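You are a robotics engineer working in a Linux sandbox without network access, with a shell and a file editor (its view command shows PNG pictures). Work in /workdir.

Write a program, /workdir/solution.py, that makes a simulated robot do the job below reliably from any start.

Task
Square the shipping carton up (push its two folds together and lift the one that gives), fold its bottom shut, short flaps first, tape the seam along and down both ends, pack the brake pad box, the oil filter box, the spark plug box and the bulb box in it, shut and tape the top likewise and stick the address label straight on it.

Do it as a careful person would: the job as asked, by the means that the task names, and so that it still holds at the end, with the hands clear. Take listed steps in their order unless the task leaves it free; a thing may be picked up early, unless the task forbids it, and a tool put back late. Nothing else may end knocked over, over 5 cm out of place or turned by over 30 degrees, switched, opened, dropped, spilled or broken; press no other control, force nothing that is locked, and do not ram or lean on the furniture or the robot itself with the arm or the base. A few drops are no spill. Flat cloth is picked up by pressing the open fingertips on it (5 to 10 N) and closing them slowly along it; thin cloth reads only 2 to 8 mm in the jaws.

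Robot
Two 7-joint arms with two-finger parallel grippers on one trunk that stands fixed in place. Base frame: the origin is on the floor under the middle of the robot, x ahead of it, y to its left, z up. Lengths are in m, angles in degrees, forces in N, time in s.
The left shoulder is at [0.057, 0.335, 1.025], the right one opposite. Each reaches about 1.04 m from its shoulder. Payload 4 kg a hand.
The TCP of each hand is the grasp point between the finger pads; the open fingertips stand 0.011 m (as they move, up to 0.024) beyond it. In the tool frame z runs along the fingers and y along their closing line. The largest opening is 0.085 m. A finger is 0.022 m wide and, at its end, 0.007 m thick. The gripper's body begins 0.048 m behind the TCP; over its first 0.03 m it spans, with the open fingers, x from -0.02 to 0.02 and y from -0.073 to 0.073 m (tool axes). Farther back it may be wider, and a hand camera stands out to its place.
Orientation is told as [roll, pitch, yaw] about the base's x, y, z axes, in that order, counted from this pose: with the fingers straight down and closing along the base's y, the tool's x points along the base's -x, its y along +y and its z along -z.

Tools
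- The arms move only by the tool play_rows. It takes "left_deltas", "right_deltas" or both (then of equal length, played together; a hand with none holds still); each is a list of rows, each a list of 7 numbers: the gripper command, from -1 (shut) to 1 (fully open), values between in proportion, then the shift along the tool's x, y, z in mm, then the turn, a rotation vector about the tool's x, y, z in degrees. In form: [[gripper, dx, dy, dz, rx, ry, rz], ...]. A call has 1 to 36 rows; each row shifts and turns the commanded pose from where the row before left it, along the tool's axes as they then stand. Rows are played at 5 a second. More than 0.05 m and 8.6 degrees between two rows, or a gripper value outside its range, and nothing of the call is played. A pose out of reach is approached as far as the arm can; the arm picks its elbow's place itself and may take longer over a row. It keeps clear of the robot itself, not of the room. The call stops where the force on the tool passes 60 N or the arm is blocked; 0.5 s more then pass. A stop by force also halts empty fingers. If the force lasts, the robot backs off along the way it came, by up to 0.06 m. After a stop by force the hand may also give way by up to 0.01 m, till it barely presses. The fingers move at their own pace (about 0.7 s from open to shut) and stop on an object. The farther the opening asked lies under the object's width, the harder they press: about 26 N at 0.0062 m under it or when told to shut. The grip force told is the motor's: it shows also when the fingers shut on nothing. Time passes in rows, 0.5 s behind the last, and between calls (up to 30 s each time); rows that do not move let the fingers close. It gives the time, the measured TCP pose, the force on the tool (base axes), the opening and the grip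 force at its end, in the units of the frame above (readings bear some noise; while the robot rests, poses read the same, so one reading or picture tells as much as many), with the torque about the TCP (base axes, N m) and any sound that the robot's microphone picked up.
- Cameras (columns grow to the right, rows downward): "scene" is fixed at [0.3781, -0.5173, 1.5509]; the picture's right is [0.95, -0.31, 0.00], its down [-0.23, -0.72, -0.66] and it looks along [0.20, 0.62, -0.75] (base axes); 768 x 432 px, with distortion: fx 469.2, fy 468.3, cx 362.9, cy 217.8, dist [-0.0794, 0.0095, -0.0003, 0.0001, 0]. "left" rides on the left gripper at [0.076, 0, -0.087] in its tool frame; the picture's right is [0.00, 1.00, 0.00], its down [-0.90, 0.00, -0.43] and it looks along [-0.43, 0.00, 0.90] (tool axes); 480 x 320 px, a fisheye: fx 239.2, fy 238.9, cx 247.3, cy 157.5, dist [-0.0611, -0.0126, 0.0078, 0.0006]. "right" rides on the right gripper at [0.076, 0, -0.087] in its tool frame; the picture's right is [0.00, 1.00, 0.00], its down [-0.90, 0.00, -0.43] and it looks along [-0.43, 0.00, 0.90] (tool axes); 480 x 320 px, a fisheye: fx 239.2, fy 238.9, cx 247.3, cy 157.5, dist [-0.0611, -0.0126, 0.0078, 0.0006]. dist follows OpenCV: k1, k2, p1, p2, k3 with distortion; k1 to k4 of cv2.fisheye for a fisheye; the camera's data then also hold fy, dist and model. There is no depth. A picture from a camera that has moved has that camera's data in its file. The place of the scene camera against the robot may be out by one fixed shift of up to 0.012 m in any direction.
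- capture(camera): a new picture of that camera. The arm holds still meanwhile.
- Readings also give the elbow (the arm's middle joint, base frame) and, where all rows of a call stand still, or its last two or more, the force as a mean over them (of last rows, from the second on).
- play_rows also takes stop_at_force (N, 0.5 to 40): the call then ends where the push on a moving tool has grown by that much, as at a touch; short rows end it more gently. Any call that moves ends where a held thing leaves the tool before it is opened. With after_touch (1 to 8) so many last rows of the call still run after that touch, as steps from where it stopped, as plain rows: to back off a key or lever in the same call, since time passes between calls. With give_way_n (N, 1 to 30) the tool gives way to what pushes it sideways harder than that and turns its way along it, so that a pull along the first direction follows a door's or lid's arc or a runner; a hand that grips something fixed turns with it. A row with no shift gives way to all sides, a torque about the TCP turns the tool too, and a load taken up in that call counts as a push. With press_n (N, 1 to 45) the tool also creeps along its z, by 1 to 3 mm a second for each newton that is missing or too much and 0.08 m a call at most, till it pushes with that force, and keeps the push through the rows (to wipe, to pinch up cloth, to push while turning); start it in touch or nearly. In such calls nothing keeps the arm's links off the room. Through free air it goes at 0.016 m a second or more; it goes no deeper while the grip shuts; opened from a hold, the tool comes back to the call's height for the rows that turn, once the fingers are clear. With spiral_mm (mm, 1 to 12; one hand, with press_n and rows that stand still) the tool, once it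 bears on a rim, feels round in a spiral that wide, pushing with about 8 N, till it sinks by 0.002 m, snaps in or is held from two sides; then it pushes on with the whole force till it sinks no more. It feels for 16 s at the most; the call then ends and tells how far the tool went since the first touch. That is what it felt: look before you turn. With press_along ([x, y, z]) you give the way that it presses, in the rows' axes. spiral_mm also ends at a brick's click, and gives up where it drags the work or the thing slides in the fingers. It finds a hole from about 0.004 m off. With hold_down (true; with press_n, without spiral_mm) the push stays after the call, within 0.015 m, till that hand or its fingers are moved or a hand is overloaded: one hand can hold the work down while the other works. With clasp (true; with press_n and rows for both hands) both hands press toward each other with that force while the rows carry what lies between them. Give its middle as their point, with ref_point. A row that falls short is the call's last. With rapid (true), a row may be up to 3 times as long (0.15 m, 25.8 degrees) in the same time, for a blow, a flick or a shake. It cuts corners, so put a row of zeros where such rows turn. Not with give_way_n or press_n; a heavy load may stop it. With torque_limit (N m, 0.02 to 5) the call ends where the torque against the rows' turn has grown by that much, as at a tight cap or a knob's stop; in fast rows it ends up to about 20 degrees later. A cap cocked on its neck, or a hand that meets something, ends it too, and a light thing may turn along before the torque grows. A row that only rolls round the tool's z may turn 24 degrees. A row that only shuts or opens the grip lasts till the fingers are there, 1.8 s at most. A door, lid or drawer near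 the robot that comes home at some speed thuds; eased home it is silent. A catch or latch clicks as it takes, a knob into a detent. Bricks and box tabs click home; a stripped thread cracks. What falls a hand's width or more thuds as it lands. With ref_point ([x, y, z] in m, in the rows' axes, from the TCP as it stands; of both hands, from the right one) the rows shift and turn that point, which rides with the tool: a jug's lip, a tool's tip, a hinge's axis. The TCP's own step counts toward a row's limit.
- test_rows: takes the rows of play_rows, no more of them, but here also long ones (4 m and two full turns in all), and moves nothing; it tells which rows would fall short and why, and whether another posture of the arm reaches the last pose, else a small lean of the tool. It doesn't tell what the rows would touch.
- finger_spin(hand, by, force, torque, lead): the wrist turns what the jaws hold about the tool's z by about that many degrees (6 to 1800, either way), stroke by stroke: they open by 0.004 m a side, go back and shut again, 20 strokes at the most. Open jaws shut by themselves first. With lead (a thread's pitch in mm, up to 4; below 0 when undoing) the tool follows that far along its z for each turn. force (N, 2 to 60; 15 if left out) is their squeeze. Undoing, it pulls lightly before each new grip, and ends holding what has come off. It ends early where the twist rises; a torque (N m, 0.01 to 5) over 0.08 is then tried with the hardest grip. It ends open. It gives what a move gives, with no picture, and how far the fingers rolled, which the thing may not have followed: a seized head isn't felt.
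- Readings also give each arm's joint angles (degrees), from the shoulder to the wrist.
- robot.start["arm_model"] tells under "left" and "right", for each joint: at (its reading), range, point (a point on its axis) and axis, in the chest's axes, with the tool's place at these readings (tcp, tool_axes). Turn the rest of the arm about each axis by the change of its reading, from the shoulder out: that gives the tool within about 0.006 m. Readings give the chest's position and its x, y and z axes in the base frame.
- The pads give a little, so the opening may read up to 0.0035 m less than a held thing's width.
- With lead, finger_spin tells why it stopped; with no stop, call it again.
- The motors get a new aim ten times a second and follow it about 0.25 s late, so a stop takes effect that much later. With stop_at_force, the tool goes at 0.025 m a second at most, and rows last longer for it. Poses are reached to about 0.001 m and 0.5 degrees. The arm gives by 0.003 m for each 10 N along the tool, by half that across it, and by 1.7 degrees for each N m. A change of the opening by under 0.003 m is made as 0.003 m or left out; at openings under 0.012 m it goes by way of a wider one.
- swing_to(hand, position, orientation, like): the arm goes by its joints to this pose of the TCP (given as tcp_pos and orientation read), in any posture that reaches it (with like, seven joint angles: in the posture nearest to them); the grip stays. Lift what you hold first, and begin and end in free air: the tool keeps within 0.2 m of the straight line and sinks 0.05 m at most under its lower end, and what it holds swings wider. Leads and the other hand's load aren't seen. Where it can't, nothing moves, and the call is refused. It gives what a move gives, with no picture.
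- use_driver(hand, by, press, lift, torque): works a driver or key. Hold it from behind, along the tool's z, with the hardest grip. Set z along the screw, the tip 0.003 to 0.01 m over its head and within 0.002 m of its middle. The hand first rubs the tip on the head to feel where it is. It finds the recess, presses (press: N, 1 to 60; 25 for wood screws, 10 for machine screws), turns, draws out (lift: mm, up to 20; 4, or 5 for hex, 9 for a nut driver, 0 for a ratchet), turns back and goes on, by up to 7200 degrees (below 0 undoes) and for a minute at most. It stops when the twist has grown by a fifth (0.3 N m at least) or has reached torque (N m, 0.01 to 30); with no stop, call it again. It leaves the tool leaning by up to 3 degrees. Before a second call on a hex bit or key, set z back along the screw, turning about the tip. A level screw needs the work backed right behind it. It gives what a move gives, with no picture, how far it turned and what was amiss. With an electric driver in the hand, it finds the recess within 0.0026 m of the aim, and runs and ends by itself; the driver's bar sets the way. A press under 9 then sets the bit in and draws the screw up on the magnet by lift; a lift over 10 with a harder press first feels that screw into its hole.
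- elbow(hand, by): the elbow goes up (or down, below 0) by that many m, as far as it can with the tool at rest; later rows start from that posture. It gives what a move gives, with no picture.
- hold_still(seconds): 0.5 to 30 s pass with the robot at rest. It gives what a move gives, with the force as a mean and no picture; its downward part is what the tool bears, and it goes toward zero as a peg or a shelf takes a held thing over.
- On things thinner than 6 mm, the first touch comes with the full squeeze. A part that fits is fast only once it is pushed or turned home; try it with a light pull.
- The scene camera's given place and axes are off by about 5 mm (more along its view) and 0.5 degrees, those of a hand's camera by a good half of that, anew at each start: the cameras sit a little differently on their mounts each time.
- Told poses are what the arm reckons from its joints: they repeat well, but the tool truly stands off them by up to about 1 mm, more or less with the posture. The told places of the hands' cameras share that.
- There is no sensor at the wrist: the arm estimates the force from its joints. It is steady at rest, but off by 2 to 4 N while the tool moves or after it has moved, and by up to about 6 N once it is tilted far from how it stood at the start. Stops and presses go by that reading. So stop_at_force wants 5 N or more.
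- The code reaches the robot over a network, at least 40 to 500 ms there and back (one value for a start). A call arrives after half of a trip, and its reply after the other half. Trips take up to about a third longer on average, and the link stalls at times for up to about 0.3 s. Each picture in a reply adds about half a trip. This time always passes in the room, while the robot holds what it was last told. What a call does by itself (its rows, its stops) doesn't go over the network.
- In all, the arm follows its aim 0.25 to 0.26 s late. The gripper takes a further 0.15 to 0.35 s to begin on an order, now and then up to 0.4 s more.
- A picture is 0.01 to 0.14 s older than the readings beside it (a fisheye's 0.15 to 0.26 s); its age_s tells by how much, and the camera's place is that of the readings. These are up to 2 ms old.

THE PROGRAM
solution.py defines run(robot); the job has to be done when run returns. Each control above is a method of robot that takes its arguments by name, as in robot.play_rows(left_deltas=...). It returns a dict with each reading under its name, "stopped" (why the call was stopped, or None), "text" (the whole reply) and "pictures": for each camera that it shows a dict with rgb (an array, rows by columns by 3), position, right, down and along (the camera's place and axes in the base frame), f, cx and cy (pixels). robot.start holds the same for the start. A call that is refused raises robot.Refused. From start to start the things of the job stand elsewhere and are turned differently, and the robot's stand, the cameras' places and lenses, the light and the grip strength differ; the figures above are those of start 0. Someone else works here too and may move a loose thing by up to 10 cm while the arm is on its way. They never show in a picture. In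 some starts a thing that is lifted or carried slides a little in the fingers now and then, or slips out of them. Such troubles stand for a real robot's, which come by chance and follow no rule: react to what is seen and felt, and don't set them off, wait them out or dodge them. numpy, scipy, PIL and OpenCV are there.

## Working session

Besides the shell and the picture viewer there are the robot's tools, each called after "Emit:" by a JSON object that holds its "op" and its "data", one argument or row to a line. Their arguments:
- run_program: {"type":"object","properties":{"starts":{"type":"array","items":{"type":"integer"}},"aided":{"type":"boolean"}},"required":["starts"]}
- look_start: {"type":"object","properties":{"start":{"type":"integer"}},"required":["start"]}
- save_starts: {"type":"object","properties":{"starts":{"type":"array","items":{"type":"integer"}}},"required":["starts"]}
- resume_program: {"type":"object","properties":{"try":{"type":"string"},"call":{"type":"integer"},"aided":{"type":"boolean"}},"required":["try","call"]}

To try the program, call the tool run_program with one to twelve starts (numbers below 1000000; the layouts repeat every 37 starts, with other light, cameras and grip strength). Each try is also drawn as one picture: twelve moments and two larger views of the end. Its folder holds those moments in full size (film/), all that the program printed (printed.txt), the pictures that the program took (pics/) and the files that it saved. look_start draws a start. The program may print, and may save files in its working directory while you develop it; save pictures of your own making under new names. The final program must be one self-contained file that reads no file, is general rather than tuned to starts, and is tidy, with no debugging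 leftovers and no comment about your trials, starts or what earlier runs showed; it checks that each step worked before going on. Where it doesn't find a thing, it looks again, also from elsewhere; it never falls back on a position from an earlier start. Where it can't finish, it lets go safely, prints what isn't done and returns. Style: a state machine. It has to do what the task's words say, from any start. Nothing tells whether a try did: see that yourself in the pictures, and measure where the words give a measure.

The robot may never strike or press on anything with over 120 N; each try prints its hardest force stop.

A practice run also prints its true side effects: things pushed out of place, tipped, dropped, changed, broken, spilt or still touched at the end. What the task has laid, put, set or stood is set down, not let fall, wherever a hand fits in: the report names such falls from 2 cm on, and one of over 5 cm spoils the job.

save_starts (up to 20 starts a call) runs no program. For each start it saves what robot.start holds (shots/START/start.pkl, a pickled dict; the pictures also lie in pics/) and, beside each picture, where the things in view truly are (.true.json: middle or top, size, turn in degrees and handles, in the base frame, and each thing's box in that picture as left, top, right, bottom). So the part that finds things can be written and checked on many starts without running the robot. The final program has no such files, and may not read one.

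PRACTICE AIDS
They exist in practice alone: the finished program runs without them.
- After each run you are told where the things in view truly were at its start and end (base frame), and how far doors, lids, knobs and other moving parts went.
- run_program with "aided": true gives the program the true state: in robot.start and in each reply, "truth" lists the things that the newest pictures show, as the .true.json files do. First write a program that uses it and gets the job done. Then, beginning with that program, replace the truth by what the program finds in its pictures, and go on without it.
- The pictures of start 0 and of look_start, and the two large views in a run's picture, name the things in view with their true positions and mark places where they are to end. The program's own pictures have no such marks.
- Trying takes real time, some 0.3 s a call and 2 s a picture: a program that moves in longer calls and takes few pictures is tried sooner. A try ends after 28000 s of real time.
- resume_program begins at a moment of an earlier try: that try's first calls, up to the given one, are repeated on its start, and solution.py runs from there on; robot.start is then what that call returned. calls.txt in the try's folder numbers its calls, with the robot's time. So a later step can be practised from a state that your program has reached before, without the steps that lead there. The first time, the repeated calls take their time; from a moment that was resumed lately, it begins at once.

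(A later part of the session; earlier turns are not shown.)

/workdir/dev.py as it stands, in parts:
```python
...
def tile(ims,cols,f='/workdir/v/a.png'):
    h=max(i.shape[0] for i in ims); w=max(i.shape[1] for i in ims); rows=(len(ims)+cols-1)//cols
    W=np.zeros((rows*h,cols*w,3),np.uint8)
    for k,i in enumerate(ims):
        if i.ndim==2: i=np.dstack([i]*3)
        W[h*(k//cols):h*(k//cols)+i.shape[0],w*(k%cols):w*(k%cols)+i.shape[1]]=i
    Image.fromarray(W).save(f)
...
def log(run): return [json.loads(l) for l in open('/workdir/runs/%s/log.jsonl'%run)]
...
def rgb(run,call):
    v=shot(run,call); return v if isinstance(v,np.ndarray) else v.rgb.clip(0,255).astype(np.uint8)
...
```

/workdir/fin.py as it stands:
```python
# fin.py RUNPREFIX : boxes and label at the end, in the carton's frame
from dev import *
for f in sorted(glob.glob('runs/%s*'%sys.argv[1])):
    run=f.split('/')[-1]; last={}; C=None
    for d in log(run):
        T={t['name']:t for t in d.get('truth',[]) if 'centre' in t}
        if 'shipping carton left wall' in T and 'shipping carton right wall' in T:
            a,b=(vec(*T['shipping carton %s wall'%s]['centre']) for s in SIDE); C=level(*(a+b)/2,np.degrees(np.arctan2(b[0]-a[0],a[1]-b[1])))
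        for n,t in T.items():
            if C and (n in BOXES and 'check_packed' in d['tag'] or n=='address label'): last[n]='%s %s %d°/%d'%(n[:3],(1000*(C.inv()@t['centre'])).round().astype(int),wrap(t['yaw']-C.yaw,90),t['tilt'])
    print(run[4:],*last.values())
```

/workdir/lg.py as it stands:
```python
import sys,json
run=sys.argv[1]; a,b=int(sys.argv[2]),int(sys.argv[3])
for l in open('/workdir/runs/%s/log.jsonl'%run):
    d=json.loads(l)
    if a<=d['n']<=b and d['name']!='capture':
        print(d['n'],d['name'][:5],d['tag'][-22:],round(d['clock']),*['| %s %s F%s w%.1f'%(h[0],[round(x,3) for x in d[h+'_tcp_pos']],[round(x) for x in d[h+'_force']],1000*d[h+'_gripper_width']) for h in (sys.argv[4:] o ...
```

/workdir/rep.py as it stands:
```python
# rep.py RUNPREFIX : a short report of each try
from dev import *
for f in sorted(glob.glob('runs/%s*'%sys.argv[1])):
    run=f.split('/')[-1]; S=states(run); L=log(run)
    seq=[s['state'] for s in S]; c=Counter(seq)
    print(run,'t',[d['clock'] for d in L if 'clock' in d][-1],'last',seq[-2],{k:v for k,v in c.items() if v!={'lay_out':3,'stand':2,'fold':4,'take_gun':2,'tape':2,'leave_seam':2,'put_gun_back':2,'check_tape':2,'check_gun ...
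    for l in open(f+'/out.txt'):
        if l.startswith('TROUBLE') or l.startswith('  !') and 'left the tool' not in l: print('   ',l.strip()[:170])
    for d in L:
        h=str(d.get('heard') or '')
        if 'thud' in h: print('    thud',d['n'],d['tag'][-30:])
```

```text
truly, parts that move: shipping carton back bottom flap turns from 90 (shut) to 0 (open) degrees: 0 at the start, 0 to 90.3 on the way, 90 at the end; shipping carton front bottom flap turns from 90 (shut) to 0 (open) degrees: 0 at the start, 0 to 90.3 on the way, 90 at the end; shipping carton left bottom flap turns from 90 (shut) to 0 (open) degrees: 0 at the start, 0 to 104.9 on the way, 89.7 at the end; shipping carton right bottom flap turns from 90 (shut) to 0 (open) degrees: -0 at the start, -0 to 94.6 on the way, 89.7 at the end; shipping carton right wall turns from 90 (shut) to 0 (open) degrees: 2 at the start, 2 to 132.9 on the way, 90 at the end; shipping carton back wall turns from 90 (shut) to 0 (open) degrees: 178 at the start, 47.1 to 178 on the way, 90 at the end; shipping carton back top flap turns from 90 (shut) to 0 (open) degrees: 0 at the start, -1.5 to 90.3 on the way, 90.2 at the end; shipping carton left wall turns from 90 (shut) to 0 (open) degrees: 2 at the start, 2 to 132.9 on the way, 90 at the end

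start 115: the program ran to its end; ended at 862 s after 430 calls; force stops 0; side effects: none; picture: runs/074_start115/film.png
truly, at the start (base frame, m): brake pad box middle [0.567, 0.215, 0.755], turned -112.0 degrees; shipping carton inside top [0.622, 0.01, 0.818], turned -90.0 degrees; oil filter box middle [0.578, 0.342, 0.764], turned -110.0 degrees; spark plug box middle [0.677, 0.233, 0.753], turned 41.0 degrees; bulb box middle [0.663, 0.345, 0.759], turned -76.0 degrees; address label middle [0.829, 0.204, 0.815], turned -68.0 degrees; shipping carton back bottom flap middle [0.578, -0.14, 0.751], turned to 0.0 degrees (shut 90.0, open 0.0); shipping carton right bottom flap middle [0.582, -0.175, 0.744], turned to -0.0 degrees (shut 90.0, open 0.0); shipping carton front bottom flap middle [0.578, 0.01, 0.742], turned to 0.0 degrees (shut 90.0, open 0.0); shipping carton back wall middle [0.664, -0.14, 0.751], turned to 178.0 degrees (shut 90.0, open 0.0); shipping carton left bottom flap middle [0.582, 0.045, 0.748], turned to 0.0 degrees (shut 90.0, open 0.0); shipping carton right wall middle [0.664, -0.175, 0.744], turned to 2.0 degrees (shut 90.0, open 0.0)
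truly, at the end (base frame, m): shipping carton middle [0.67, -0.091, 0.79], turned -90.0 degrees; address label middle [0.633, -0.095, 0.84], turned 179.0 degrees; shipping carton front top flap middle [0.632, -0.091, 0.838], turned to 90.3 degrees (shut 90.0, open 0.0); shipping carton back top flap middle [0.554, -0.091, 0.838], turned to 90.2 degrees (shut 90.0, open 0.0); shipping carton right top flap middle [0.593, -0.164, 0.834], turned to 90.0 degrees (shut 90.0, open 0.0); shipping carton left top flap middle [0.593, -0.017, 0.834], turned to 90.0 degrees (shut 90.0, open 0.0); shipping carton back wall middle [0.516, -0.09, 0.79], turned to 90.1 degrees (shut 90.0, open 0.0); shipping carton right wall middle [0.592, -0.203, 0.79], turned to 89.9 degrees (shut 90.0, open 0.0); shipping carton left wall middle [0.593, 0.021, 0.79], turned to 89.9 degrees (shut 90.0, open 0.0); red tape gun middle [0.749, -0.382, 0.769], turned 20.0 degrees; label feeder middle [0.819, 0.202, 0.777], turned -69.0 degrees; green work shorts middle [1.001, -0.116, 0.77], its own corners (two of the hem, then the upper outer ends) [[0.952, -0.107, 0.741], [0.956, -0.218, 0.741], [1.074, -0.239, 0.744], [1.098, -0.098, 0.743]], the middle of its top edge [1.024, -0.196, 0.741], 19% lying open
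truly, parts that move: shipping carton back bottom flap turns from 90 (shut) to 0 (open) degrees: 0 at the start, 0 to 90.3 on the way, 90 at the end; shipping carton right bottom flap turns from 90 (shut) to 0 (open) degrees: -0 at the start, -0 to 95.1 on the way, 89.7 at the end; shipping carton front bottom flap turns from 90 (shut) to 0 (open) degrees: 0 at the start, 0 to 90.3 on the way, 90 at the end; shipping carton back wall turns from 90 (shut) to 0 (open) degrees: 178 at the start, 46.7 to 178 on the way, 90.1 at the end; shipping carton left bottom flap turns from 90 (shut) to 0 (open) degrees: 0 at the start, 0 to 104.4 on the way, 89.7 at the end; shipping carton right wall turns from 90 (shut) to 0 (open) degrees: 2 at the start, 2 to 133.3 on the way, 89.9 at the end; shipping carton right top flap turns from 90 (shut) to 0 (open) degrees: -0 at the start, -0 to 93.1 on the way, 90 at the end; shipping carton back top flap turns from 90 (shut) to 0 (open) degrees: 0 at the start, -1.5 to 90.3 on the way, 90.2 at the end
take_box: the spark plug box slipped out of the fingers

start 116: the program ran to its end; ended at 942 s after 418 calls; force stops 0; side effects: none; picture: runs/074_start116/film.png
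truly, at the start (base frame, m): shipping carton middle [0.615, 0.01, 0.742], turned -90.0 degrees; brake pad box middle [0.491, 0.229, 0.755], turned 143.0 degrees; shipping carton inside top [0.572, 0.01, 0.818], turned -90.0 degrees; oil filter box middle [0.52, 0.335, 0.764], turned -102.0 degrees; spark plug box middle [0.605, 0.215, 0.753], turned -90.0 degrees; bulb box middle [0.61, 0.335, 0.759], turned -81.0 degrees; address label middle [0.762, 0.255, 0.815], turned -90.0 degrees; shipping carton back bottom flap middle [0.528, -0.14, 0.751], turned to 0.0 degrees (shut 90.0, open 0.0); label feeder middle [0.765, 0.255, 0.777], turned -90.0 degrees; shipping carton front bottom flap middle [0.528, 0.01, 0.742], turned to 0.0 degrees (shut 90.0, open 0.0); shipping carton left bottom flap middle [0.532, 0.045, 0.748], turned to 0.0 degrees (shut 90.0, open 0.0)
truly, at the end (base frame, m): shipping carton middle [0.623, -0.081, 0.79], turned -90.0 degrees; address label middle [0.586, -0.084, 0.84], turned 179.0 degrees; shipping carton front top flap middle [0.585, -0.081, 0.838], turned to 90.3 degrees (shut 90.0, open 0.0); shipping carton back top flap middle [0.508, -0.081, 0.838], turned to 90.2 degrees (shut 90.0, open 0.0); shipping carton right top flap middle [0.546, -0.155, 0.834], turned to 90.0 degrees (shut 90.0, open 0.0); shipping carton left top flap middle [0.547, -0.007, 0.834], turned to 90.0 degrees (shut 90.0, open 0.0); shipping carton back wall middle [0.47, -0.081, 0.79], turned to 90.2 degrees (shut 90.0, open 0.0); shipping carton right wall middle [0.546, -0.193, 0.79], turned to 89.8 degrees (shut 90.0, open 0.0); shipping carton left wall middle [0.547, 0.031, 0.79], turned to 89.8 degrees (shut 90.0, open 0.0); red tape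 gun middle [0.642, -0.397, 0.769], turned 2.0 degrees; label feeder middle [0.75, 0.255, 0.777], turned -90.0 degrees; green work shorts middle [0.951, -0.115, 0.77], its own corners (two of the hem, then the upper outer ends) [[0.902, -0.106, 0.741], [0.906, -0.218, 0.741], [1.024, -0.239, 0.744], [1.048, -0.098, 0.743]], the middle of its top edge [0.974, -0.196, 0.741], 19% lying open
truly, parts that move: shipping carton back bottom flap turns from 90 (shut) to 0 (open) degrees: 0 at the start, 0 to 90.3 on the way, 90 at the end; shipping carton front bottom flap turns from 90 (shut) to 0 (open) degrees: 0 at the start, 0 to 90.3 on the way, 90 at the end; shipping carton left bottom flap turns from 90 (shut) to 0 (open) degrees: 0 at the start, 0 to 104.7 on the way, 89.7 at the end; shipping carton back wall turns from 90 (shut) to 0 (open) degrees: 178 at the start, 47 to 178 on the way, 90.2 at the end; shipping carton back top flap turns from 90 (shut) to 0 (open) degrees: 0 at the start, -1.5 to 90.3 on the way, 90.2 at the end; shipping carton left wall turns from 90 (shut) to 0 (open) degrees: 2 at the start, 2 to 133 on the way, 89.8 at the end; shipping carton left top flap turns from 90 (shut) to 0 (open) degrees: 0 at the start, 0 to 109.3 on the way, 90 at the end; shipping carton front top flap turns from 90 (shut) to 0 (open) degrees: 0 at the start, -1.5 to 90.4 on the way, 90.3 at the end

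start 117: the program ran to its end; ended at 907 s after 419 calls; force stops 0; side effects: none; picture: runs/074_start117/film.png
truly, at the start (base frame, m): shipping carton middle [0.597, 0.061, 0.742], turned -90.0 degrees; brake pad box middle [0.495, 0.269, 0.755], turned 7.0 degrees; shipping carton inside top [0.555, 0.061, 0.818], turned -90.0 degrees; oil filter box middle [0.523, 0.387, 0.764], turned -113.0 degrees; spark plug box middle [0.61, 0.231, 0.753], turned 174.0 degrees; bulb box middle [0.607, 0.373, 0.759], turned -66.0 degrees; address label middle [0.779, 0.275, 0.815], turned -90.0 degrees; shipping carton back bottom flap middle [0.511, -0.089, 0.751], turned to 0.0 degrees (shut 90.0, open 0.0); shipping carton front bottom flap middle [0.511, 0.061, 0.742], turned to 0.0 degrees (shut 90.0, open 0.0); shipping carton left bottom flap middle [0.515, 0.096, 0.748], turned to 0.0 degrees (shut 90.0, open 0.0); shipping carton right bottom flap middle [0.515, -0.124, 0.744], turned to -0.0 degrees (shut 90.0, open 0.0); shipping carton back wall middle [0.597, -0.089, 0.751], turned to 178.0 degrees (shut 90.0, open 0.0); shipping carton left wall middle [0.597, 0.096, 0.748], turned to 2.0 degrees (shut 90.0, open 0.0); shipping carton right wall middle [0.597, -0.124, 0.744], turned to 2.0 degrees (shut 90.0, open 0.0); shipping carton back top flap middle [0.684, -0.089, 0.751], turned to 0.0 degrees (shut 90.0, open 0.0); shipping carton front top flap middle [0.684, 0.061, 0.742], turned to 0.0 degrees (shut 90.0, open 0.0)
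truly, at the end (base frame, m): shipping carton middle [0.622, -0.052, 0.79], turned -90.0 degrees; address label middle [0.587, -0.052, 0.84], turned 179.0 degrees; shipping carton front top flap middle [0.584, -0.051, 0.838], turned to 90.3 degrees (shut 90.0, open 0.0); shipping carton back top flap middle [0.507, -0.051, 0.838], turned to 90.2 degrees (shut 90.0, open 0.0); shipping carton right top flap middle [0.545, -0.125, 0.834], turned to 90.0 degrees (shut 90.0, open 0.0); shipping carton left top flap middle [0.546, 0.022, 0.834], turned to 90.0 degrees (shut 90.0, open 0.0); shipping carton back wall middle [0.469, -0.051, 0.79], turned to 90.2 degrees (shut 90.0, open 0.0); shipping carton right wall middle [0.545, -0.163, 0.79], turned to 89.8 degrees (shut 90.0, open 0.0); red tape gun middle [0.685, -0.392, 0.769], turned 25.0 degrees; label feeder middle [0.767, 0.276, 0.777], turned -90.0 degrees; green work shorts middle [0.951, -0.066, 0.77], its own corners (two of the hem, then the upper outer ends) [[0.902, -0.057, 0.741], [0.906, -0.168, 0.741], [1.024, -0.189, 0.744], [1.048, -0.048, 0.743]], the middle of its top edge [0.974, -0.146, 0.741], 19% lying open
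truly, parts that move: shipping carton back bottom flap turns from 90 (shut) to 0 (open) degrees: 0 at the start, 0 to 90.3 on the way, 90 at the end; shipping carton front bottom flap turns from 90 (shut) to 0 (open) degrees: 0 at the start, 0 to 90.3 on the way, 90 at the end; shipping carton left bottom flap turns from 90 (shut) to 0 (open) degrees: 0 at the start, 0 to 104.7 on the way, 89.7 at the end; shipping carton right bottom flap turns from 90 (shut) to 0 (open) degrees: -0 at the start, -0 to 95.5 on the way, 89.7 at the end; shipping carton back wall turns from 90 (shut) to 0 (open) degrees: 178 at the start, 46.7 to 178 on the way, 90.2 at the end; shipping carton left wall turns from 90 (shut) to 0 (open) degrees: 2 at the start, 2 to 133.3 on the way, 89.8 at the end; shipping carton right wall turns from 90 (shut) to 0 (open) degrees: 2 at the start, 2 to 133.3 on the way, 89.8 at the end; shipping carton back top flap turns from 90 (shut) to 0 (open) degrees: 0 at the start, -1.5 to 90.3 on the way, 90.2 at the end

start 118: the program ran to its end; ended at 1036 s after 415 calls; force stops 0; side effects: none; picture: runs/074_start118/film.png
truly, at the start (base frame, m): brake pad box middle [0.553, 0.185, 0.755], turned 86.0 degrees; shipping carton inside top [0.622, 0.01, 0.818], turned -90.0 degrees; oil filter box middle [0.562, 0.354, 0.764], turned -84.0 degrees; spark plug box middle [0.639, 0.206, 0.753], turned -81.0 degrees; bulb box middle [0.649, 0.337, 0.759], turned -99.0 degrees; address label middle [0.826, 0.213, 0.815], turned -68.0 degrees; shipping carton back bottom flap middle [0.578, -0.14, 0.751], turned to 0.0 degrees (shut 90.0, open 0.0); shipping carton front bottom flap middle [0.578, 0.01, 0.742], turned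 to 0.0 degrees (shut 90.0, open 0.0); shipping carton left bottom flap middle [0.582, 0.045, 0.748], turned to 0.0 degrees (shut 90.0, open 0.0); shipping carton right bottom flap middle [0.582, -0.175, 0.744], turned to -0.0 degrees (shut 90.0, open 0.0); shipping carton left wall middle [0.665, 0.045, 0.748], turned to 2.0 degrees (shut 90.0, open 0.0); shipping carton back wall middle [0.664, -0.14, 0.751], turned to 178.0 degrees (shut 90.0, open 0.0); shipping carton right wall middle [0.664, -0.175, 0.744], turned to 2.0 degrees (shut 90.0, open 0.0)
truly, at the end (base frame, m): shipping carton middle [0.666, -0.093, 0.79], turned -90.0 degrees; address label middle [0.629, -0.097, 0.84], turned 179.0 degrees; shipping carton front top flap middle [0.628, -0.093, 0.838], turned to 90.3 degrees (shut 90.0, open 0.0); shipping carton back top flap middle [0.55, -0.092, 0.838], turned to 90.2 degrees (shut 90.0, open 0.0); shipping carton right top flap middle [0.589, -0.166, 0.834], turned to 90.0 degrees (shut 90.0, open 0.0); shipping carton left top flap middle [0.589, -0.019, 0.834], turned to 90.0 degrees (shut 90.0, open 0.0); shipping carton back wall middle [0.512, -0.092, 0.79], turned to 90.0 degrees (shut 90.0, open 0.0); shipping carton right wall middle [0.589, -0.204, 0.79], turned to 90.0 degrees (shut 90.0, open 0.0); shipping carton left wall middle [0.589, 0.02, 0.79], turned to 90.0 degrees (shut 90.0, open 0.0); red tape gun middle [0.701, -0.393, 0.769], turned 21.0 degrees; label feeder middle [0.815, 0.211, 0.777], turned -68.0 degrees
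truly, parts that move: shipping carton back bottom flap turns from 90 (shut) to 0 (open) degrees: 0 at the start, 0 to 90.3 on the way, 90 at the end; shipping carton front bottom flap turns from 90 (shut) to 0 (open) degrees: 0 at the start, 0 to 90.3 on the way, 90 at the end; shipping carton left bottom flap turns from 90 (shut) to 0 (open) degrees: 0 at the start, 0 to 104.5 on the way, 89.7 at the end; shipping carton right bottom flap turns from 90 (shut) to 0 (open) degrees: -0 at the start, -0 to 93.2 on the way, 89.7 at the end; shipping carton left wall turns from 90 (shut) to 0 (open) degrees: 2 at the start, 2 to 132.4 on the way, 90 at the end; shipping carton back wall turns from 90 (shut) to 0 (open) degrees: 178 at the start, 47.6 to 178 on the way, 90 at the end; shipping carton right wall turns from 90 (shut) to 0 (open) degrees: 2 at the start, 2 to 132.4 on the way, 90 at the end; shipping carton left top flap turns from 90 (shut) to 0 (open) degrees: 0 at the start, 0 to 108.8 on the way, 90 at the end

start 119: the program ran to its end; ended at 950 s after 401 calls; force stops 0; side effects: none; picture: runs/074_start119/film.png
truly, at the start (base frame, m): shipping carton middle [0.624, 0.096, 0.742], turned -90.0 degrees; brake pad box middle [0.543, 0.268, 0.755], turned -85.0 degrees; shipping carton inside top [0.582, 0.096, 0.818], turned -90.0 degrees; oil filter box middle [0.584, 0.394, 0.764], turned -110.0 degrees; spark plug box middle [0.671, 0.281, 0.753], turned 4.0 degrees; bulb box middle [0.66, 0.372, 0.759], turned -81.0 degrees; address label middle [0.818, 0.258, 0.815], turned -80.0 degrees; shipping carton back bottom flap middle [0.537, -0.054, 0.751], turned to 0.0 degrees (shut 90.0, open 0.0); shipping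 carton right bottom flap middle [0.541, -0.089, 0.744], turned to -0.0 degrees (shut 90.0, open 0.0); shipping carton front bottom flap middle [0.538, 0.096, 0.742], turned to 0.0 degrees (shut 90.0, open 0.0); shipping carton left bottom flap middle [0.542, 0.131, 0.748], turned to 0.0 degrees (shut 90.0, open 0.0); shipping carton back wall middle [0.623, -0.054, 0.751], turned to 178.0 degrees (shut 90.0, open 0.0); shipping carton right wall middle [0.623, -0.09, 0.744], turned to 2.0 degrees (shut 90.0, open 0.0); shipping carton left wall middle [0.625, 0.131, 0.748], turned to 2.0 degrees (shut 90.0, open 0.0); shipping carton back top flap middle [0.71, -0.055, 0.751], turned to 0.0 degrees (shut 90.0, open 0.0); label feeder middle [0.821, 0.258, 0.777], turned -80.0 degrees
truly, at the end (base frame, m): shipping carton middle [0.669, -0.036, 0.79], turned -90.0 degrees; address label middle [0.633, -0.042, 0.84], turned 179.0 degrees; shipping carton front top flap middle [0.631, -0.036, 0.838], turned to 90.3 degrees (shut 90.0, open 0.0); shipping carton back top flap middle [0.554, -0.036, 0.838], turned to 90.2 degrees (shut 90.0, open 0.0); shipping carton right top flap middle [0.592, -0.11, 0.834], turned to 89.9 degrees (shut 90.0, open 0.0); shipping carton left top flap middle [0.593, 0.037, 0.834], turned to 90.0 degrees (shut 90.0, open 0.0); shipping carton back wall middle [0.516, -0.036, 0.79], turned to 90.2 degrees (shut 90.0, open 0.0); shipping carton right wall middle [0.592, -0.148, 0.79], turned to 89.8 degrees (shut 90.0, open 0.0); shipping carton left wall middle [0.593, 0.076, 0.79], turned to 89.8 degrees (shut 90.0, open 0.0); red tape gun middle [0.68, -0.321, 0.769], turned -5.0 degrees; label feeder middle [0.808, 0.257, 0.777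], turned -80.0 degrees; green work shorts middle [1.001, -0.065, 0.77], its own corners (two of the hem, then the upper outer ends) [[0.952, -0.056, 0.741], [0.956, -0.168, 0.741], [1.074, -0.189, 0.744], [1.098, -0.048, 0.743]], the middle of its top edge [1.024, -0.146, 0.741], 19% lying open
truly, parts that move: shipping carton back bottom flap turns from 90 (shut) to 0 (open) degrees: 0 at the start, 0 to 90.3 on the way, 90 at the end; shipping carton right bottom flap turns from 90 (shut) to 0 (open) degrees: -0 at the start, -0 to 93.6 on the way, 89.7 at the end; shipping carton front bottom flap turns from 90 (shut) to 0 (open) degrees: 0 at the start, 0 to 90.3 on the way, 90 at the end; shipping carton left bottom flap turns from 90 (shut) to 0 (open) degrees: 0 at the start, 0 to 104.9 on the way, 89.7 at the end; shipping carton back wall turns from 90 (shut) to 0 (open) degrees: 178 at the start, 47.3 to 178 on the way, 90.2 at the end; shipping carton right wall turns from 90 (shut) to 0 (open) degrees: 2 at the start, 2 to 132.7 on the way, 89.8 at the end; shipping carton left wall turns from 90 (shut) to 0 (open) degrees: 2 at the start, 2 to 132.7 on the way, 89.8 at the end; shipping carton back top flap turns from 90 (shut) to 0 (open) degrees: 0 at the start, -1.5 to 90.3 on the way, 90.2 at the end

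start 120: the program ran to its end; ended at 919 s after 429 calls; force stops 0; side effects: none; picture: runs/074_start120/film.png
truly, at the start (base frame, m): brake pad box middle [0.507, 0.235, 0.755], turned -69.0 degrees; shipping carton inside top [0.544, 0.045, 0.818], turned -96.0 degrees; oil filter box middle [0.509, 0.357, 0.764], turned -127.0 degrees; spark plug box middle [0.609, 0.214, 0.753], turned 168.0 degrees; bulb box middle [0.606, 0.368, 0.759], turned -118.0 degrees; address label middle [0.778, 0.213, 0.815], turned -120.0 degrees; shipping carton back wall middle [0.57, -0.108, 0.751], turned to 178.0 degrees (shut 90.0, open 0.0); shipping carton back bottom flap middle [0.484, -0.099, 0.751], turned to 0.0 degrees (shut 90.0, open 0.0); shipping carton back top flap middle [0.656, -0.117, 0.751], turned to 0.0 degrees (shut 90.0, open 0.0); shipping carton front bottom flap middle [0.5, 0.05, 0.742], turned to 0.0 degrees (shut 90.0, open 0.0); shipping carton left wall middle [0.59, 0.076, 0.748], turned to 2.0 degrees (shut 90.0, open 0.0); shipping carton left bottom flap middle [0.508, 0.085, 0.748], turned to 0.0 degrees (shut 90.0, open 0.0); shipping carton front top flap middle [0.672, 0.032, 0.742], turned to 0.0 degrees (shut 90.0, open 0.0); shipping carton left top flap middle [0.672, 0.067, 0.748], turned to 0.0 degrees (shut 90.0, open 0.0); red tape gun middle [0.667, -0.365, 0.769], turned -22.0 degrees
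truly, at the end (base frame, m): shipping carton middle [0.618, -0.085, 0.79], turned -91.0 degrees; address label middle [0.582, -0.084, 0.84], turned 180.0 degrees; shipping carton front top flap middle [0.579, -0.085, 0.838], turned to 90.3 degrees (shut 90.0, open 0.0); shipping carton back top flap middle [0.502, -0.085, 0.838], turned to 90.2 degrees (shut 90.0, open 0.0); shipping carton left top flap middle [0.541, -0.011, 0.834], turned to 90.0 degrees (shut 90.0, open 0.0); shipping carton right top flap middle [0.54, -0.159, 0.834], turned to 90.0 degrees (shut 90.0, open 0.0); shipping carton back wall middle [0.464, -0.085, 0.79], turned to 90.3 degrees (shut 90.0, open 0.0); shipping carton left wall middle [0.542, 0.027, 0.79], turned to 89.7 degrees (shut 90.0, open 0.0); shipping carton right wall middle [0.54, -0.197, 0.79], turned to 89.7 degrees (shut 90.0, open 0.0); red tape gun middle [0.669, -0.365, 0.769], turned -20.0 degrees; label feeder middle [0.768, 0.216, 0.777], turned -120.0 degrees; green work shorts middle [0.951, -0.116, 0.77], its own corners (two of the hem, then the upper outer ends) [[0.902, -0.107, 0.741], [0.906, -0.218, 0.741], [1.024, -0.239, 0.744], [1.048, -0.098, 0.743]], the middle of its top edge [0.974, -0.196, 0.741], 19% lying open
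truly, parts that move: shipping carton back wall turns from 90 (shut) to 0 (open) degrees: 178 at the start, 46.9 to 178 on the way, 90.3 at the end; shipping carton back bottom flap turns from 90 (shut) to 0 (open) degrees: 0 at the start, 0 to 90.3 on the way, 90 at the end; shipping carton back top flap turns from 90 (shut) to 0 (open) degrees: 0 at the start, -1.5 to 90.3 on the way, 90.2 at the end; shipping carton front bottom flap turns from 90 (shut) to 0 (open) degrees: 0 at the start, 0 to 90.3 on the way, 90 at the end; shipping carton left wall turns from 90 (shut) to 0 (open) degrees: 2 at the start, 2 to 133.1 on the way, 89.7 at the end; shipping carton left bottom flap turns from 90 (shut) to 0 (open) degrees: 0 at the start, 0 to 104.6 on the way, 89.7 at the end; shipping carton front top flap turns from 90 (shut) to 0 (open) degrees: 0 at the start, -0.7 to 90.3 on the way, 90.3 at the end; shipping carton left top flap turns from 90 (shut) to 0 (open) degrees: 0 at the start, 0 to 105.5 on the way, 90 at the end

start 121: the program ran to its end; ended at 963 s after 433 calls; force stops 0; side effects: none; picture: runs/074_start121/film.png
truly, at the start (base frame, m): brake pad box middle [0.515, 0.215, 0.755], turned -90.0 degrees; shipping carton inside top [0.572, 0.01, 0.818], turned -90.0 degrees; oil filter box middle [0.52, 0.335, 0.764], turned -102.0 degrees; spark plug box middle [0.605, 0.215, 0.753], turned -90.0 degrees; bulb box middle [0.61, 0.335, 0.759], turned -81.0 degrees; address label middle [0.762, 0.255, 0.815], turned -90.0 degrees; shipping carton left bottom flap middle [0.532, 0.045, 0.748], turned to 0.0 degrees (shut 90.0, open 0.0); shipping carton back bottom flap middle [0.528, -0.14, 0.751], turned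 to 0.0 degrees (shut 90.0, open 0.0); shipping carton front bottom flap middle [0.528, 0.01, 0.742], turned to 0.0 degrees (shut 90.0, open 0.0)
truly, at the end (base frame, m): shipping carton middle [0.619, -0.083, 0.79], turned -90.0 degrees; address label middle [0.583, -0.088, 0.84], turned 179.0 degrees; shipping carton front top flap middle [0.581, -0.082, 0.838], turned to 90.3 degrees (shut 90.0, open 0.0); shipping carton back top flap middle [0.503, -0.082, 0.838], turned to 90.2 degrees (shut 90.0, open 0.0); shipping carton right top flap middle [0.542, -0.156, 0.834], turned to 90.0 degrees (shut 90.0, open 0.0); shipping carton left top flap middle [0.542, -0.008, 0.834], turned to 90.0 degrees (shut 90.0, open 0.0); shipping carton back wall middle [0.465, -0.082, 0.79], turned to 90.1 degrees (shut 90.0, open 0.0); shipping carton right wall middle [0.541, -0.194, 0.79], turned to 89.9 degrees (shut 90.0, open 0.0); shipping carton left wall middle [0.543, 0.03, 0.79], turned to 89.9 degrees (shut 90.0, open 0.0); red tape gun middle [0.641, -0.399, 0.769], turned 6.0 degrees; label feeder middle [0.751, 0.254, 0.777], turned -90.0 degrees; green work shorts middle [0.951, -0.116, 0.77], its own corners (two of the hem, then the upper outer ends) [[0.902, -0.107, 0.741], [0.906, -0.218, 0.741], [1.024, -0.239, 0.744], [1.048, -0.098, 0.743]], the middle of its top edge [0.974, -0.196, 0.741], 19% lying open
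truly, parts that move: shipping carton left bottom flap turns from 90 (shut) to 0 (open) degrees: 0 at the start, 0 to 105.1 on the way, 89.7 at the end; shipping carton back bottom flap turns from 90 (shut) to 0 (open) degrees: 0 at the start, 0 to 90.3 on the way, 90 at the end; shipping carton front bottom flap turns from 90 (shut) to 0 (open) degrees: 0 at the start, 0 to 90.3 on the way, 90 at the end; shipping carton left wall turns from 90 (shut) to 0 (open) degrees: 2 at the start, 2 to 133 on the way, 89.9 at the end; shipping carton left top flap turns from 90 (shut) to 0 (open) degrees: 0 at the start, 0 to 106.7 on the way, 90 at the end; shipping carton front top flap turns from 90 (shut) to 0 (open) degrees: 0 at the start, -1.6 to 90.3 on the way, 90.3 at the end; shipping carton back wall turns from 90 (shut) to 0 (open) degrees: 178 at the start, 47 to 178 on the way, 90.1 at the end; shipping carton back top flap turns from 90 (shut) to 0 (open) degrees: 0 at the start, -1.5 to 90.3 on the way, 90.2 at the end
put_gun_back: the tape gun slipped out of the fingers

start 122: the program ran to its end; ended at 825 s after 411 calls; force stops 0; side effects: none; picture: runs/074_start122/film.png
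truly, at the start (base frame, m): shipping carton middle [0.619, -0.017, 0.742], turned -87.0 degrees; brake pad box middle [0.56, 0.228, 0.755], turned -163.0 degrees; shipping carton inside top [0.577, -0.019, 0.818], turned -87.0 degrees; oil filter box middle [0.557, 0.315, 0.764], turned -97.0 degrees; spark plug box middle [0.669, 0.237, 0.753], turned -147.0 degrees; bulb box middle [0.635, 0.35, 0.759], turned -86.0 degrees; address label middle [0.827, 0.273, 0.815], turned -73.0 degrees; shipping carton back bottom flap middle [0.54, -0.171, 0.751], turned to 0.0 degrees (shut 90.0, open 0.0); shipping carton front bottom flap middle [0.533, -0.021, 0.742], turned to 0.0 degrees (shut 90.0, open 0.0); shipping carton left bottom flap middle [0.535, 0.014, 0.748], turned to 0.0 degrees (shut 90.0, open 0.0); shipping carton back wall middle [0.626, -0.167, 0.751], turned to 178.0 degrees (shut 90.0, open 0.0); shipping carton left wall middle [0.617, 0.018, 0.748], turned to 2.0 degrees (shut 90.0, open 0.0); shipping carton back top flap middle [0.712, -0.163, 0.751], turned to 0.0 degrees (shut 90.0, open 0.0); shipping carton front top flap middle [0.705, -0.013, 0.742], turned to 0.0 degrees (shut 90.0, open 0.0); shipping carton left top flap middle [0.7, 0.022, 0.748], turned to 0.0 degrees (shut 90.0, open 0.0); label feeder middle [0.83, 0.274, 0.777], turned -73.0 degrees
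truly, at the end (base frame, m): shipping carton middle [0.669, -0.063, 0.79], turned -90.0 degrees; address label middle [0.634, -0.066, 0.84], turned 179.0 degrees; shipping carton front top flap middle [0.631, -0.063, 0.838], turned to 90.3 degrees (shut 90.0, open 0.0); shipping carton back top flap middle [0.554, -0.062, 0.838], turned to 90.2 degrees (shut 90.0, open 0.0); shipping carton right top flap middle [0.593, -0.136, 0.834], turned to 90.0 degrees (shut 90.0, open 0.0); shipping carton left top flap middle [0.592, 0.011, 0.834], turned to 90.0 degrees (shut 90.0, open 0.0); shipping carton back wall middle [0.516, -0.062, 0.79], turned to 89.8 degrees (shut 90.0, open 0.0); shipping carton right wall middle [0.592, -0.175, 0.79], turned to 90.2 degrees (shut 90.0, open 0.0); red tape gun middle [0.671, -0.384, 0.769], turned 11.0 degrees; label feeder middle [0.817, 0.272, 0.777], turned -73.0 degrees
truly, parts that move: shipping carton back bottom flap turns from 90 (shut) to 0 (open) degrees: 0 at the start, 0 to 90.3 on the way, 90 at the end; shipping carton front bottom flap turns from 90 (shut) to 0 (open) degrees: 0 at the start, 0 to 90.3 on the way, 90 at the end; shipping carton left bottom flap turns from 90 (shut) to 0 (open) degrees: 0 at the start, 0 to 104.6 on the way, 89.7 at the end; shipping carton back wall turns from 90 (shut) to 0 (open) degrees: 178 at the start, 47.1 to 178 on the way, 89.8 at the end; shipping carton left wall turns from 90 (shut) to 0 (open) degrees: 2 at the start, 2 to 132.9 on the way, 90.2 at the end; shipping carton back top flap turns from 90 (shut) to 0 (open) degrees: 0 at the start, -1.5 to 90.3 on the way, 90.2 at the end; shipping carton front top flap turns from 90 (shut) to 0 (open) degrees: 0 at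 the start, -3.8 to 90.3 on the way, 90.3 at the end; shipping carton left top flap turns from 90 (shut) to 0 (open) degrees: 0 at the start, 0 to 111.6 on the way, 90 at the end

start 123: the program ran to its end; ended at 1021 s after 421 calls; force stops 0; side effects: none; picture: runs/074_start123/film.png
truly, at the start (base frame, m): brake pad box middle [0.497, 0.236, 0.755], turned -85.0 degrees; shipping carton inside top [0.56, 0.037, 0.818], turned -88.0 degrees; oil filter box middle [0.518, 0.35, 0.764], turned -108.0 degrees; spark plug box middle [0.608, 0.227, 0.753], turned 110.0 degrees; bulb box middle [0.593, 0.374, 0.759], turned -87.0 degrees; address label middle [0.735, 0.224, 0.815], turned -81.0 degrees; shipping carton front bottom flap middle [0.516, 0.035, 0.742], turned to 0.0 degrees (shut 90.0, open 0.0); shipping carton back bottom flap middle [0.522, -0.114, 0.751], turned to 0.0 degrees (shut 90.0, open 0.0); shipping carton left bottom flap middle [0.519, 0.071, 0.748], turned to 0.0 degrees (shut 90.0, open 0.0); shipping carton right bottom flap middle [0.527, -0.149, 0.744], turned to -0.0 degrees (shut 90.0, open 0.0); shipping carton left wall middle [0.601, 0.074, 0.748], turned to 2.0 degrees (shut 90.0, open 0.0); shipping carton back wall middle [0.608, -0.111, 0.751], turned to 178.0 degrees (shut 90.0, open 0.0); shipping carton right wall middle [0.61, -0.146, 0.744], turned to 2.0 degrees (shut 90.0, open 0.0); label feeder middle [0.738, 0.225, 0.777], turned -81.0 degrees; shipping carton left top flap middle [0.683, 0.077, 0.748], turned to 0.0 degrees (shut 90.0, open 0.0); shipping carton front top flap middle [0.689, 0.042, 0.742], turned to 0.0 degrees (shut 90.0, open 0.0)
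truly, at the end (base frame, m): shipping carton middle [0.62, -0.059, 0.79], turned -91.0 degrees; address label middle [0.585, -0.061, 0.84], turned -180.0 degrees; shipping carton front top flap middle [0.582, -0.058, 0.838], turned to 90.3 degrees (shut 90.0, open 0.0); shipping carton back top flap middle [0.504, -0.058, 0.838], turned to 90.2 degrees (shut 90.0, open 0.0); shipping carton right top flap middle [0.542, -0.132, 0.834], turned to 90.0 degrees (shut 90.0, open 0.0); shipping carton left top flap middle [0.544, 0.016, 0.834], turned to 90.0 degrees (shut 90.0, open 0.0); shipping carton back wall middle [0.466, -0.057, 0.79], turned to 90.2 degrees (shut 90.0, open 0.0); shipping carton right wall middle [0.542, -0.17, 0.79], turned to 89.8 degrees (shut 90.0, open 0.0); shipping carton left wall middle [0.544, 0.054, 0.79], turned to 89.8 degrees (shut 90.0, open 0.0); red tape gun middle [0.685, -0.332, 0.769], turned -1.0 degrees; label feeder middle [0.725, 0.224, 0.777], turned -80.0 degrees
truly, parts that move: shipping carton front bottom flap turns from 90 (shut) to 0 (open) degrees: 0 at the start, 0 to 90.3 on the way, 90 at the end; shipping carton back bottom flap turns from 90 (shut) to 0 (open) degrees: 0 at the start, 0 to 90.3 on the way, 90 at the end; shipping carton left bottom flap turns from 90 (shut) to 0 (open) degrees: 0 at the start, 0 to 105 on the way, 89.7 at the end; shipping carton right bottom flap turns from 90 (shut) to 0 (open) degrees: -0 at the start, -0 to 96.4 on the way, 89.7 at the end; shipping carton left wall turns from 90 (shut) to 0 (open) degrees: 2 at the start, 2 to 132.3 on the way, 89.8 at the end; shipping carton back wall turns from 90 (shut) to 0 (open) degrees: 178 at the start, 47.7 to 178 on the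 way, 90.2 at the end; shipping carton right wall turns from 90 (shut) to 0 (open) degrees: 2 at the start, 2 to 132.3 on the way, 89.8 at the end; shipping carton left top flap turns from 90 (shut) to 0 (open) degrees: 0 at the start, 0 to 107.7 on the way, 90 at the end
```

```bash
cd /workdir && cp -r src old/src_074; python3 rep.py 074 | grep -v "missed the tape" | cut -c1-150; python3 fin.py 074; sed -n '/# take_gun/,$p' runs/074_start112/out.txt | cut -c1-190 | head -34
```

```text
074_start112 t 767.6 last check_gun {'lay_out': 2, 'fold': 2, 'take_gun': 1, 'tape': 1, 'put_gun_back': 1, 'check_gun': 12}
    TROUBLE 113 the tape gun slipped out of the fingers [('tape', 1503), ('lay_tape', 1358), ('move', 336)]
    ! 263 work:1721/state:1801/check_gun:1552/carry_gun:1362 right hand out of reach, approached as far as the arm can: row 2 (row 2: the arm would me
    TROUBLE 263 right hand out of reach, approached as far as the arm can: row 2 (row 2: the arm would meet the other arm; short by 0.017 m and 3.0 de
    ! 264 work:1724/recover:1693 left hand out of reach, approached as far as the arm can: row 1 (row 1: the arm would meet the other arm; short by 0.
    thud 113 e:1801/tape:1503/lay_tape:1358
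074_start113 t 1005.1 last check_label {'take_box': 5}
    TROUBLE 252 the spark plug box slipped out of the fingers [('take_box', 1594), ('move', 336), ('play', 355)]
074_start114 t 874.5 last check_label {}
074_start115 t 861.4 last check_label {'take_box': 5}
    ! 208 work:1721/state:1801/pack_box:1616  row 6 (left hand): the force on the tool changed by as much as was asked; the commanded pose now lies on
    TROUBLE 252 the spark plug box slipped out of the fingers [('take_box', 1594), ('move', 336), ('play', 355)]
074_start116 t 941.8 last check_label {}
074_start117 t 906.7 last check_label {}
074_start118 t 1035.2 last check_label {}
074_start119 t 949.1 last check_label {'lay_out': 2}
074_start120 t 919.2 last check_label {}
074_start121 t 962.1 last check_label {'put_gun_back': 3, 'check_gun': 3}
    ! 276 work:1721/state:1801/pack_box:1616  row 7 (left hand): the force on the tool changed by as much as was asked; the commanded pose now lies on
    TROUBLE 362 the tape gun slipped out of the fingers [('put_gun_back', 1531), ('move', 336), ('play', 355)]
074_start122 t 825.2 last check_label {}
074_start123 t 1020.2 last check_label {}
    ! 281 work:1721/state:1801/pack_box:1616  row 7 (left hand): the force on the tool changed by as much as was asked; the commanded pose now lies on
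start112 add [315 134 -49] -38°/0
start113 add [39 -1 50] 0°/0 bra [ 28  58 -28] -1°/0 oil [-30 -12 -20] 1°/4 spa [-40  60 -30] -1°/0 bul [ 31 -63 -24] 0°/0
start114 add [41 -4 50] 0°/0 bra [ 27  55 -28] 0°/0 oil [-34 -14 -20] 1°/4 spa [-40  59 -30] 0°/0 bul [ 33 -66 -24] 0°/0
start115 add [41 -4 50] 0°/0 bra [ 28  56 -28] -1°/0 oil [-34 -16 -20] 1°/5 spa [-40  60 -30] 0°/0 bul [ 31 -64 -24] 0°/0
start116 add [40 -3 50] 0°/0 bra [ 28  54 -28] 0°/0 oil [-33 -18 -20] 1°/5 spa [-40  56 -30] 0°/0 bul [ 31 -68 -24] 0°/0
start117 add [42 -1 50] 0°/0 bra [ 28  57 -28] 0°/0 oil [-29 -15 -20] 1°/4 spa [-40  58 -30] 0°/0 bul [ 31 -65 -24] 0°/0
start118 add [40 -5 50] -1°/0 bra [ 26  55 -28] 0°/0 oil [-31 -16 -20] 0°/5 spa [-40  59 -30] 0°/0 bul [ 29 -67 -24] 0°/0
start119 add [41 -6 50] 0°/0 bra [ 28  56 -28] 0°/0 oil [-30 -17 -20] 1°/5 spa [-40  56 -30] 0°/0 bul [ 33 -68 -24] 0°/0
start120 add [41  1 50] 0°/0 bra [ 28  57 -28] 0°/0 oil [-31 -13 -20] 0°/4 spa [-40  62 -30] 0°/0 bul [ 32 -63 -24] 0°/0
start121 add [41 -6 50] 0°/0 bra [ 28  56 -28] 0°/0 oil [-34 -17 -20] 1°/5 spa [-40  58 -30] 0°/0 bul [ 36 -68 -24] 1°/0
start122 add [42 -3 50] -1°/0 bra [ 29  56 -28] 0°/0 oil [-31 -17 -20] 1°/5 spa [-40  57 -30] 0°/0 bul [ 29 -67 -24] 0°/0
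start123 add [42 -3 50] 0°/0 bra [ 28  56 -28] 0°/0 oil [-30 -14 -20] 1°/4 spa [-40  58 -30] 3°/0 bul [ 35 -67 -24] 0°/0
# take_gun call 69 t 182.1
   see 72 carton [0.5348, -0.1204, 0.8643, 0.4998] [54.36 90.16 55.19 89.86] 0.89 | true [0.535, -0.12, 0.864] 0.0 Kbf=51.6 fbf=51.1 ftf=1.8 lbf=87.2 lw=89.8 rbf=87.2
   see 81 carton [0.6074, -0.0619, 0.8643, 46.0006] [49.49 90.36 53.46 90.15] 0.88 | true [0.6075, -0.0615, 0.864] 46.4 Kbf=50.3 fbf=48.9 lbf=87 lw=90 rbf=86.9
   see 83 tape gun [0.8258, -0.5295, 0.769, -17.925] [0. 0.] 0.9 | true ([0.707, -0.437, 0.769], -18.0, 0, [[0.613, -0.424, 0.769]])
   astray 87 0.0
   grip 92 [0.7 0.  1.7] droop 0.3 0.91 roller err x -1 z 0 F 36.1
# tape call 92 t 241.1
  ! 94 work:1721/state:1801/tape:1497 stopped in row 13 (left hand): the held thing left the tool
   grip 98 [1.5 0.  0.3] droop 0.5 0.92 roller err x -1 z 2 F 36.9
   grip 100 [1.6 0.  0.3] droop 0.6 0.93 roller err x -1 z 1 F 36.9
   grip 104 [0.7 0.  0.9] droop 0.0 0.93 roller err x -1 z 1 F 36.3
   grip 108 [ 1.4  0.  -0.2] droop 0.7 0.92 roller err x -1 z 2 F 37.1
   grip 110 [10.   0.  51.2] droop -37.2 0.68 roller err x -1 z -59 F 36.9
   grip 112 [4.9 0.  4. ] droop -13.9 0.87 roller err x -1 z -1 F 36.6
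  ! 113 work:1721/state:1801/tape:1503/lay_tape:1358 heard: snap, thud | stopped in row 21 (right hand): the held thing left the tool
TROUBLE 113 the tape gun slipped out of the fingers [('tape', 1503), ('lay_tape', 1358), ('move', 336)]
# put_gun_back call 115 t 300.8
# check_gun call 115 t 300.8
   see 117 tape gun [0.5967, 0.271, 0.769, 67.2475] [-90. -50.] 0.89 | true None
   see 119 tape gun [0.5897, 0.2874, 0.769, 75.8968] [-90. -50.] 0.76 | true None
   see 122 carton [0.6115, -0.0686, 0.8643, 43.5815] [87.68 90.53 90.53 90.82] 0.92 | true [0.611, -0.069, 0.864] 44.3 Kbf=90.3 fbf=90.3 ftf=0.9 lbf=90 lw=89.8 rbf=90
TROUBLE 130 the fingers missed the tape gun [('check_gun', 1552), ('carry_gun', 1367), ('grasp', 415)]
# check_gun call 132 t 350.5
   see 134 tape gun [0.5875, 0.2886, 0.769, 76.7509] [-90. -50.] 0.76 | true None
   see 136 tape gun [0.5821, 0.2935, 0.769, 80.3052] [-90. -50.] 0.64 | true None
   see 139 carton [0.6113, -0.0685, 0.8643, 43.8234] [90.12 90.44 90.29 90.05] 0.93 | true [0.611, -0.069, 0.864] 44.3 Kbf=90.3 fbf=90.3 ftf=0.9 lbf=90 lw=89.8 rbf=90
TROUBLE 145 the fingers missed the tape gun [('check_gun', 1552), ('carry_gun', 1367), ('grasp', 415)]
# check_gun call 147 t 386.6
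   see 149 tape gun [0.5875, 0.2896, 0.769, 77.5528] [-90. -50.] 0.73 | true None
   see 151 tape gun [0.5847, 0.2936, 0.769, 79.9401] [-90. -50.] 0.64 | true None
   see 154 carton [0.6113, -0.0687, 0.8643, 43.9101] [89.8  90.61 90.43 90.67] 0.94 | true [0.611, -0.069, 0.864] 44.3 Kbf=90.3 fbf=90.3 ftf=0.9 lbf=90 lw=89.8 rbf=90
TROUBLE 160 the fingers missed the tape gun [('check_gun', 1552), ('carry_gun', 1367), ('grasp', 415)]
# check_gun call 162 t 423.4
   see 164 tape gun [0.5861, 0.2906, 0.769, 78.2807] [-90. -50.] 0.72 | true None
```

View /workdir/runs/074_start112/film.png

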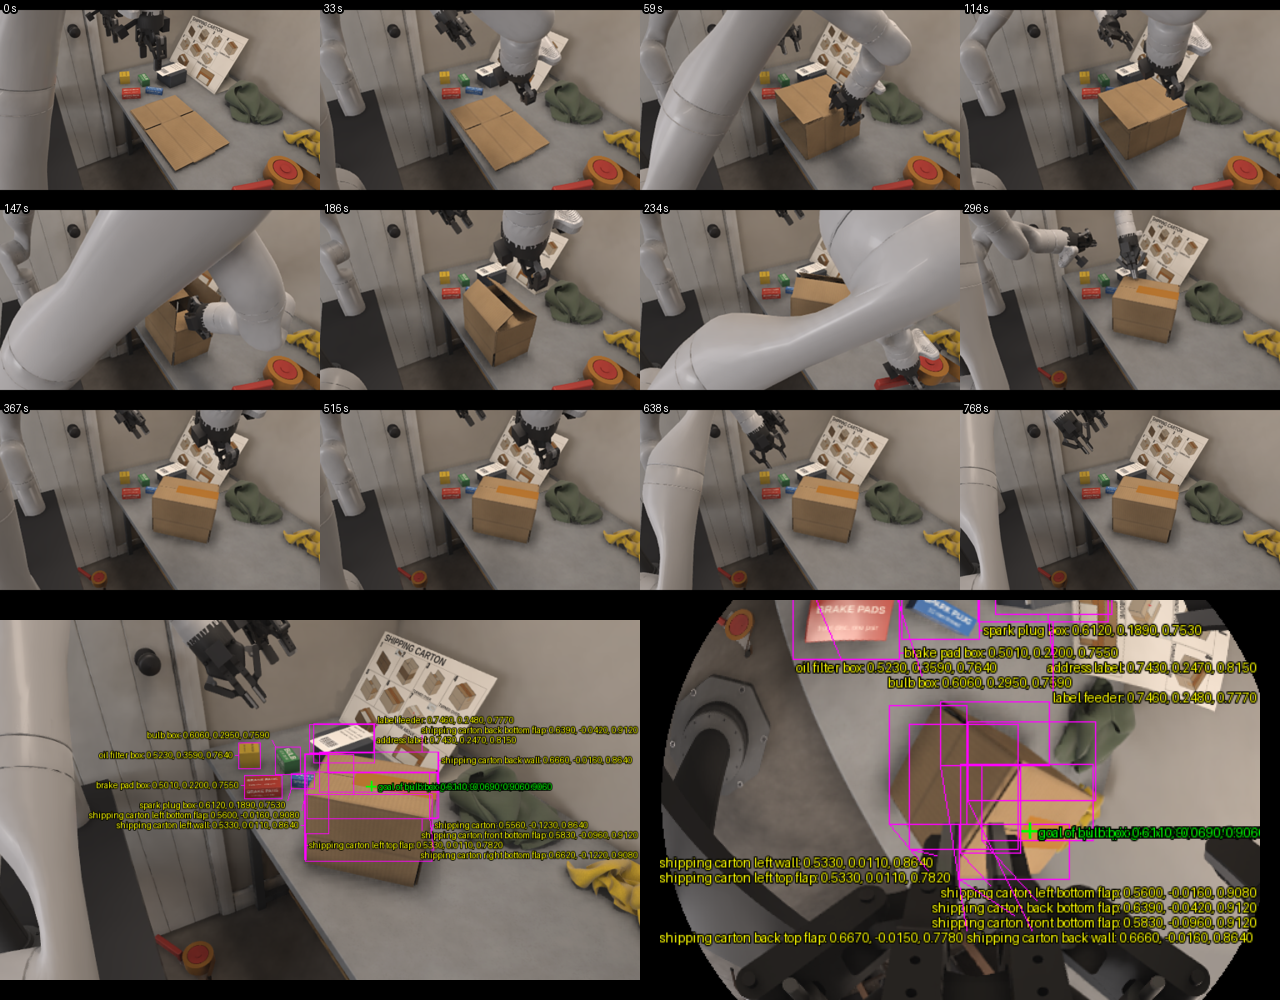

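```bash
cd /workdir && python3 lg.py 074_start112 105 115 right; python3 - <<'E'
from dev import *
tile([rgb('074_start112',n) for n in (108,110,112,117)],2)
L={d['n']:d for d in log('074_start112')}
for n in (108,110,112):
    print(n,[ (t['centre'],t['handles'],t['tilt']) for t in L[n]['truth'] if 'gun' in t['name']])
for n in (109,111,113):
    print(n,L[n]['tail'][-2:],L[n]['right_wrist_torque'],len(L[n]['kw']['right_deltas']),np.round(L[n]['kw']['right_deltas'],0)[:,1:].astype(int).tolist()[::2])
E
```

```text
105 play_ ape:1501/lay_tape:1358 271 | r [0.657, -0.111, 1.11] F[1, -2, 4] w22.1 rip, rip
106 play_ ape:1502/hold_lid:1326 276 | r [0.656, -0.111, 1.11] F[1, -2, 3] w22.1 
107 play_ ape:1503/lay_tape:1350 277 | r [0.656, -0.111, 1.11] F[1, -2, 3] w22.1 
109 play_ ape:1503/lay_tape:1358 282 | r [0.581, -0.038, 1.109] F[0, -2, 3] w22.1 rip, rip
111 play_ ape:1503/lay_tape:1358 289 | r [0.575, 0.054, 1.089] F[14, -17, 4] w22.4 rip
113 play_ ape:1503/lay_tape:1358 296 | r [0.477, 0.118, 1.056] F[-1, 1, -3] w0.0 snap, thud
114 play_ work:1724/recover:1693 299 | r [0.477, 0.118, 1.056] F[-1, 1, -3] w0.0 
115 play_ work:1724/recover:1693 301 | r [0.451, 0.108, 1.067] F[1, 0, -2] w0.0 
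108 [([0.672, -0.125, 1.071], [[0.654, -0.107, 1.162]], 90)]
110 [([0.603, -0.058, 1.076], [[0.569, -0.026, 1.159]], 90)]
112 [([0.595, 0.025, 1.069], [[0.563, 0.089, 1.132]], 80)]
109 ['heard: rip, rip'] [0.1, -0.27, 0.22] 15 [[0, 0, 0, 0, 0, 0], [-1, 7, 0, 0, 0, -1], [-1, 7, 0, 0, 0, -1], [-1, 7, -1, 0, 0, -1], [-1, 7, -1, 0, 0, -1], [-1, 7, -1, 0, 0, -1], [-2, 7, -1, 0, 0, -1], [-2, 7, -1, 0, 0, -1]]
111 ['heard: rip'] [-0.9, -0.73, -0.49] 26 [[-5, -2, -3, 0, 0, 0], [-2, 0, 7, 0, 0, 0], [-2, 0, 7, 0, 0, 0], [-2, 0, 7, 0, 0, 0], [-2, 0, 7, 0, 0, 0], [-2, 0, 7, 0, 0, 0], [4, 1, 2, 0, 0, 0], [-1, 7, -1, 1, 0, -1], [-2, 7, -1, 1, 0, -1], [-2, 7, -1, 1, 0, -1], [-2, 7, -1, 1, 0, -1], [-2, 7, -1, 1, 0, -1], [-3, 7, -1, 1, 0, -1]]
113 ['heard: snap, thud', 'stopped in row 21 (right hand): the held thing left the tool; the commanded pose is now the measured one'] [0.15, -0.41, -0.23] 21 [[-3, -2, -2, 0, 0, 0], [2, 0, -6, 0, 0, 0], [2, 0, -6, 0, 0, 0], [4, 3, 2, 0, 0, 0], [-2, 7, -1, 1, 0, -1], [-2, 7, -1, 1, 0, -1], [-2, 7, -1, 1, 0, -1], [-3, 7, -2, 1, 0, -1], [-3, 7, -2, 1, 0, -1], [-3, 7, -2, 1, 0, -1], [-3, 7, -2, 1, 0, -1]]
```

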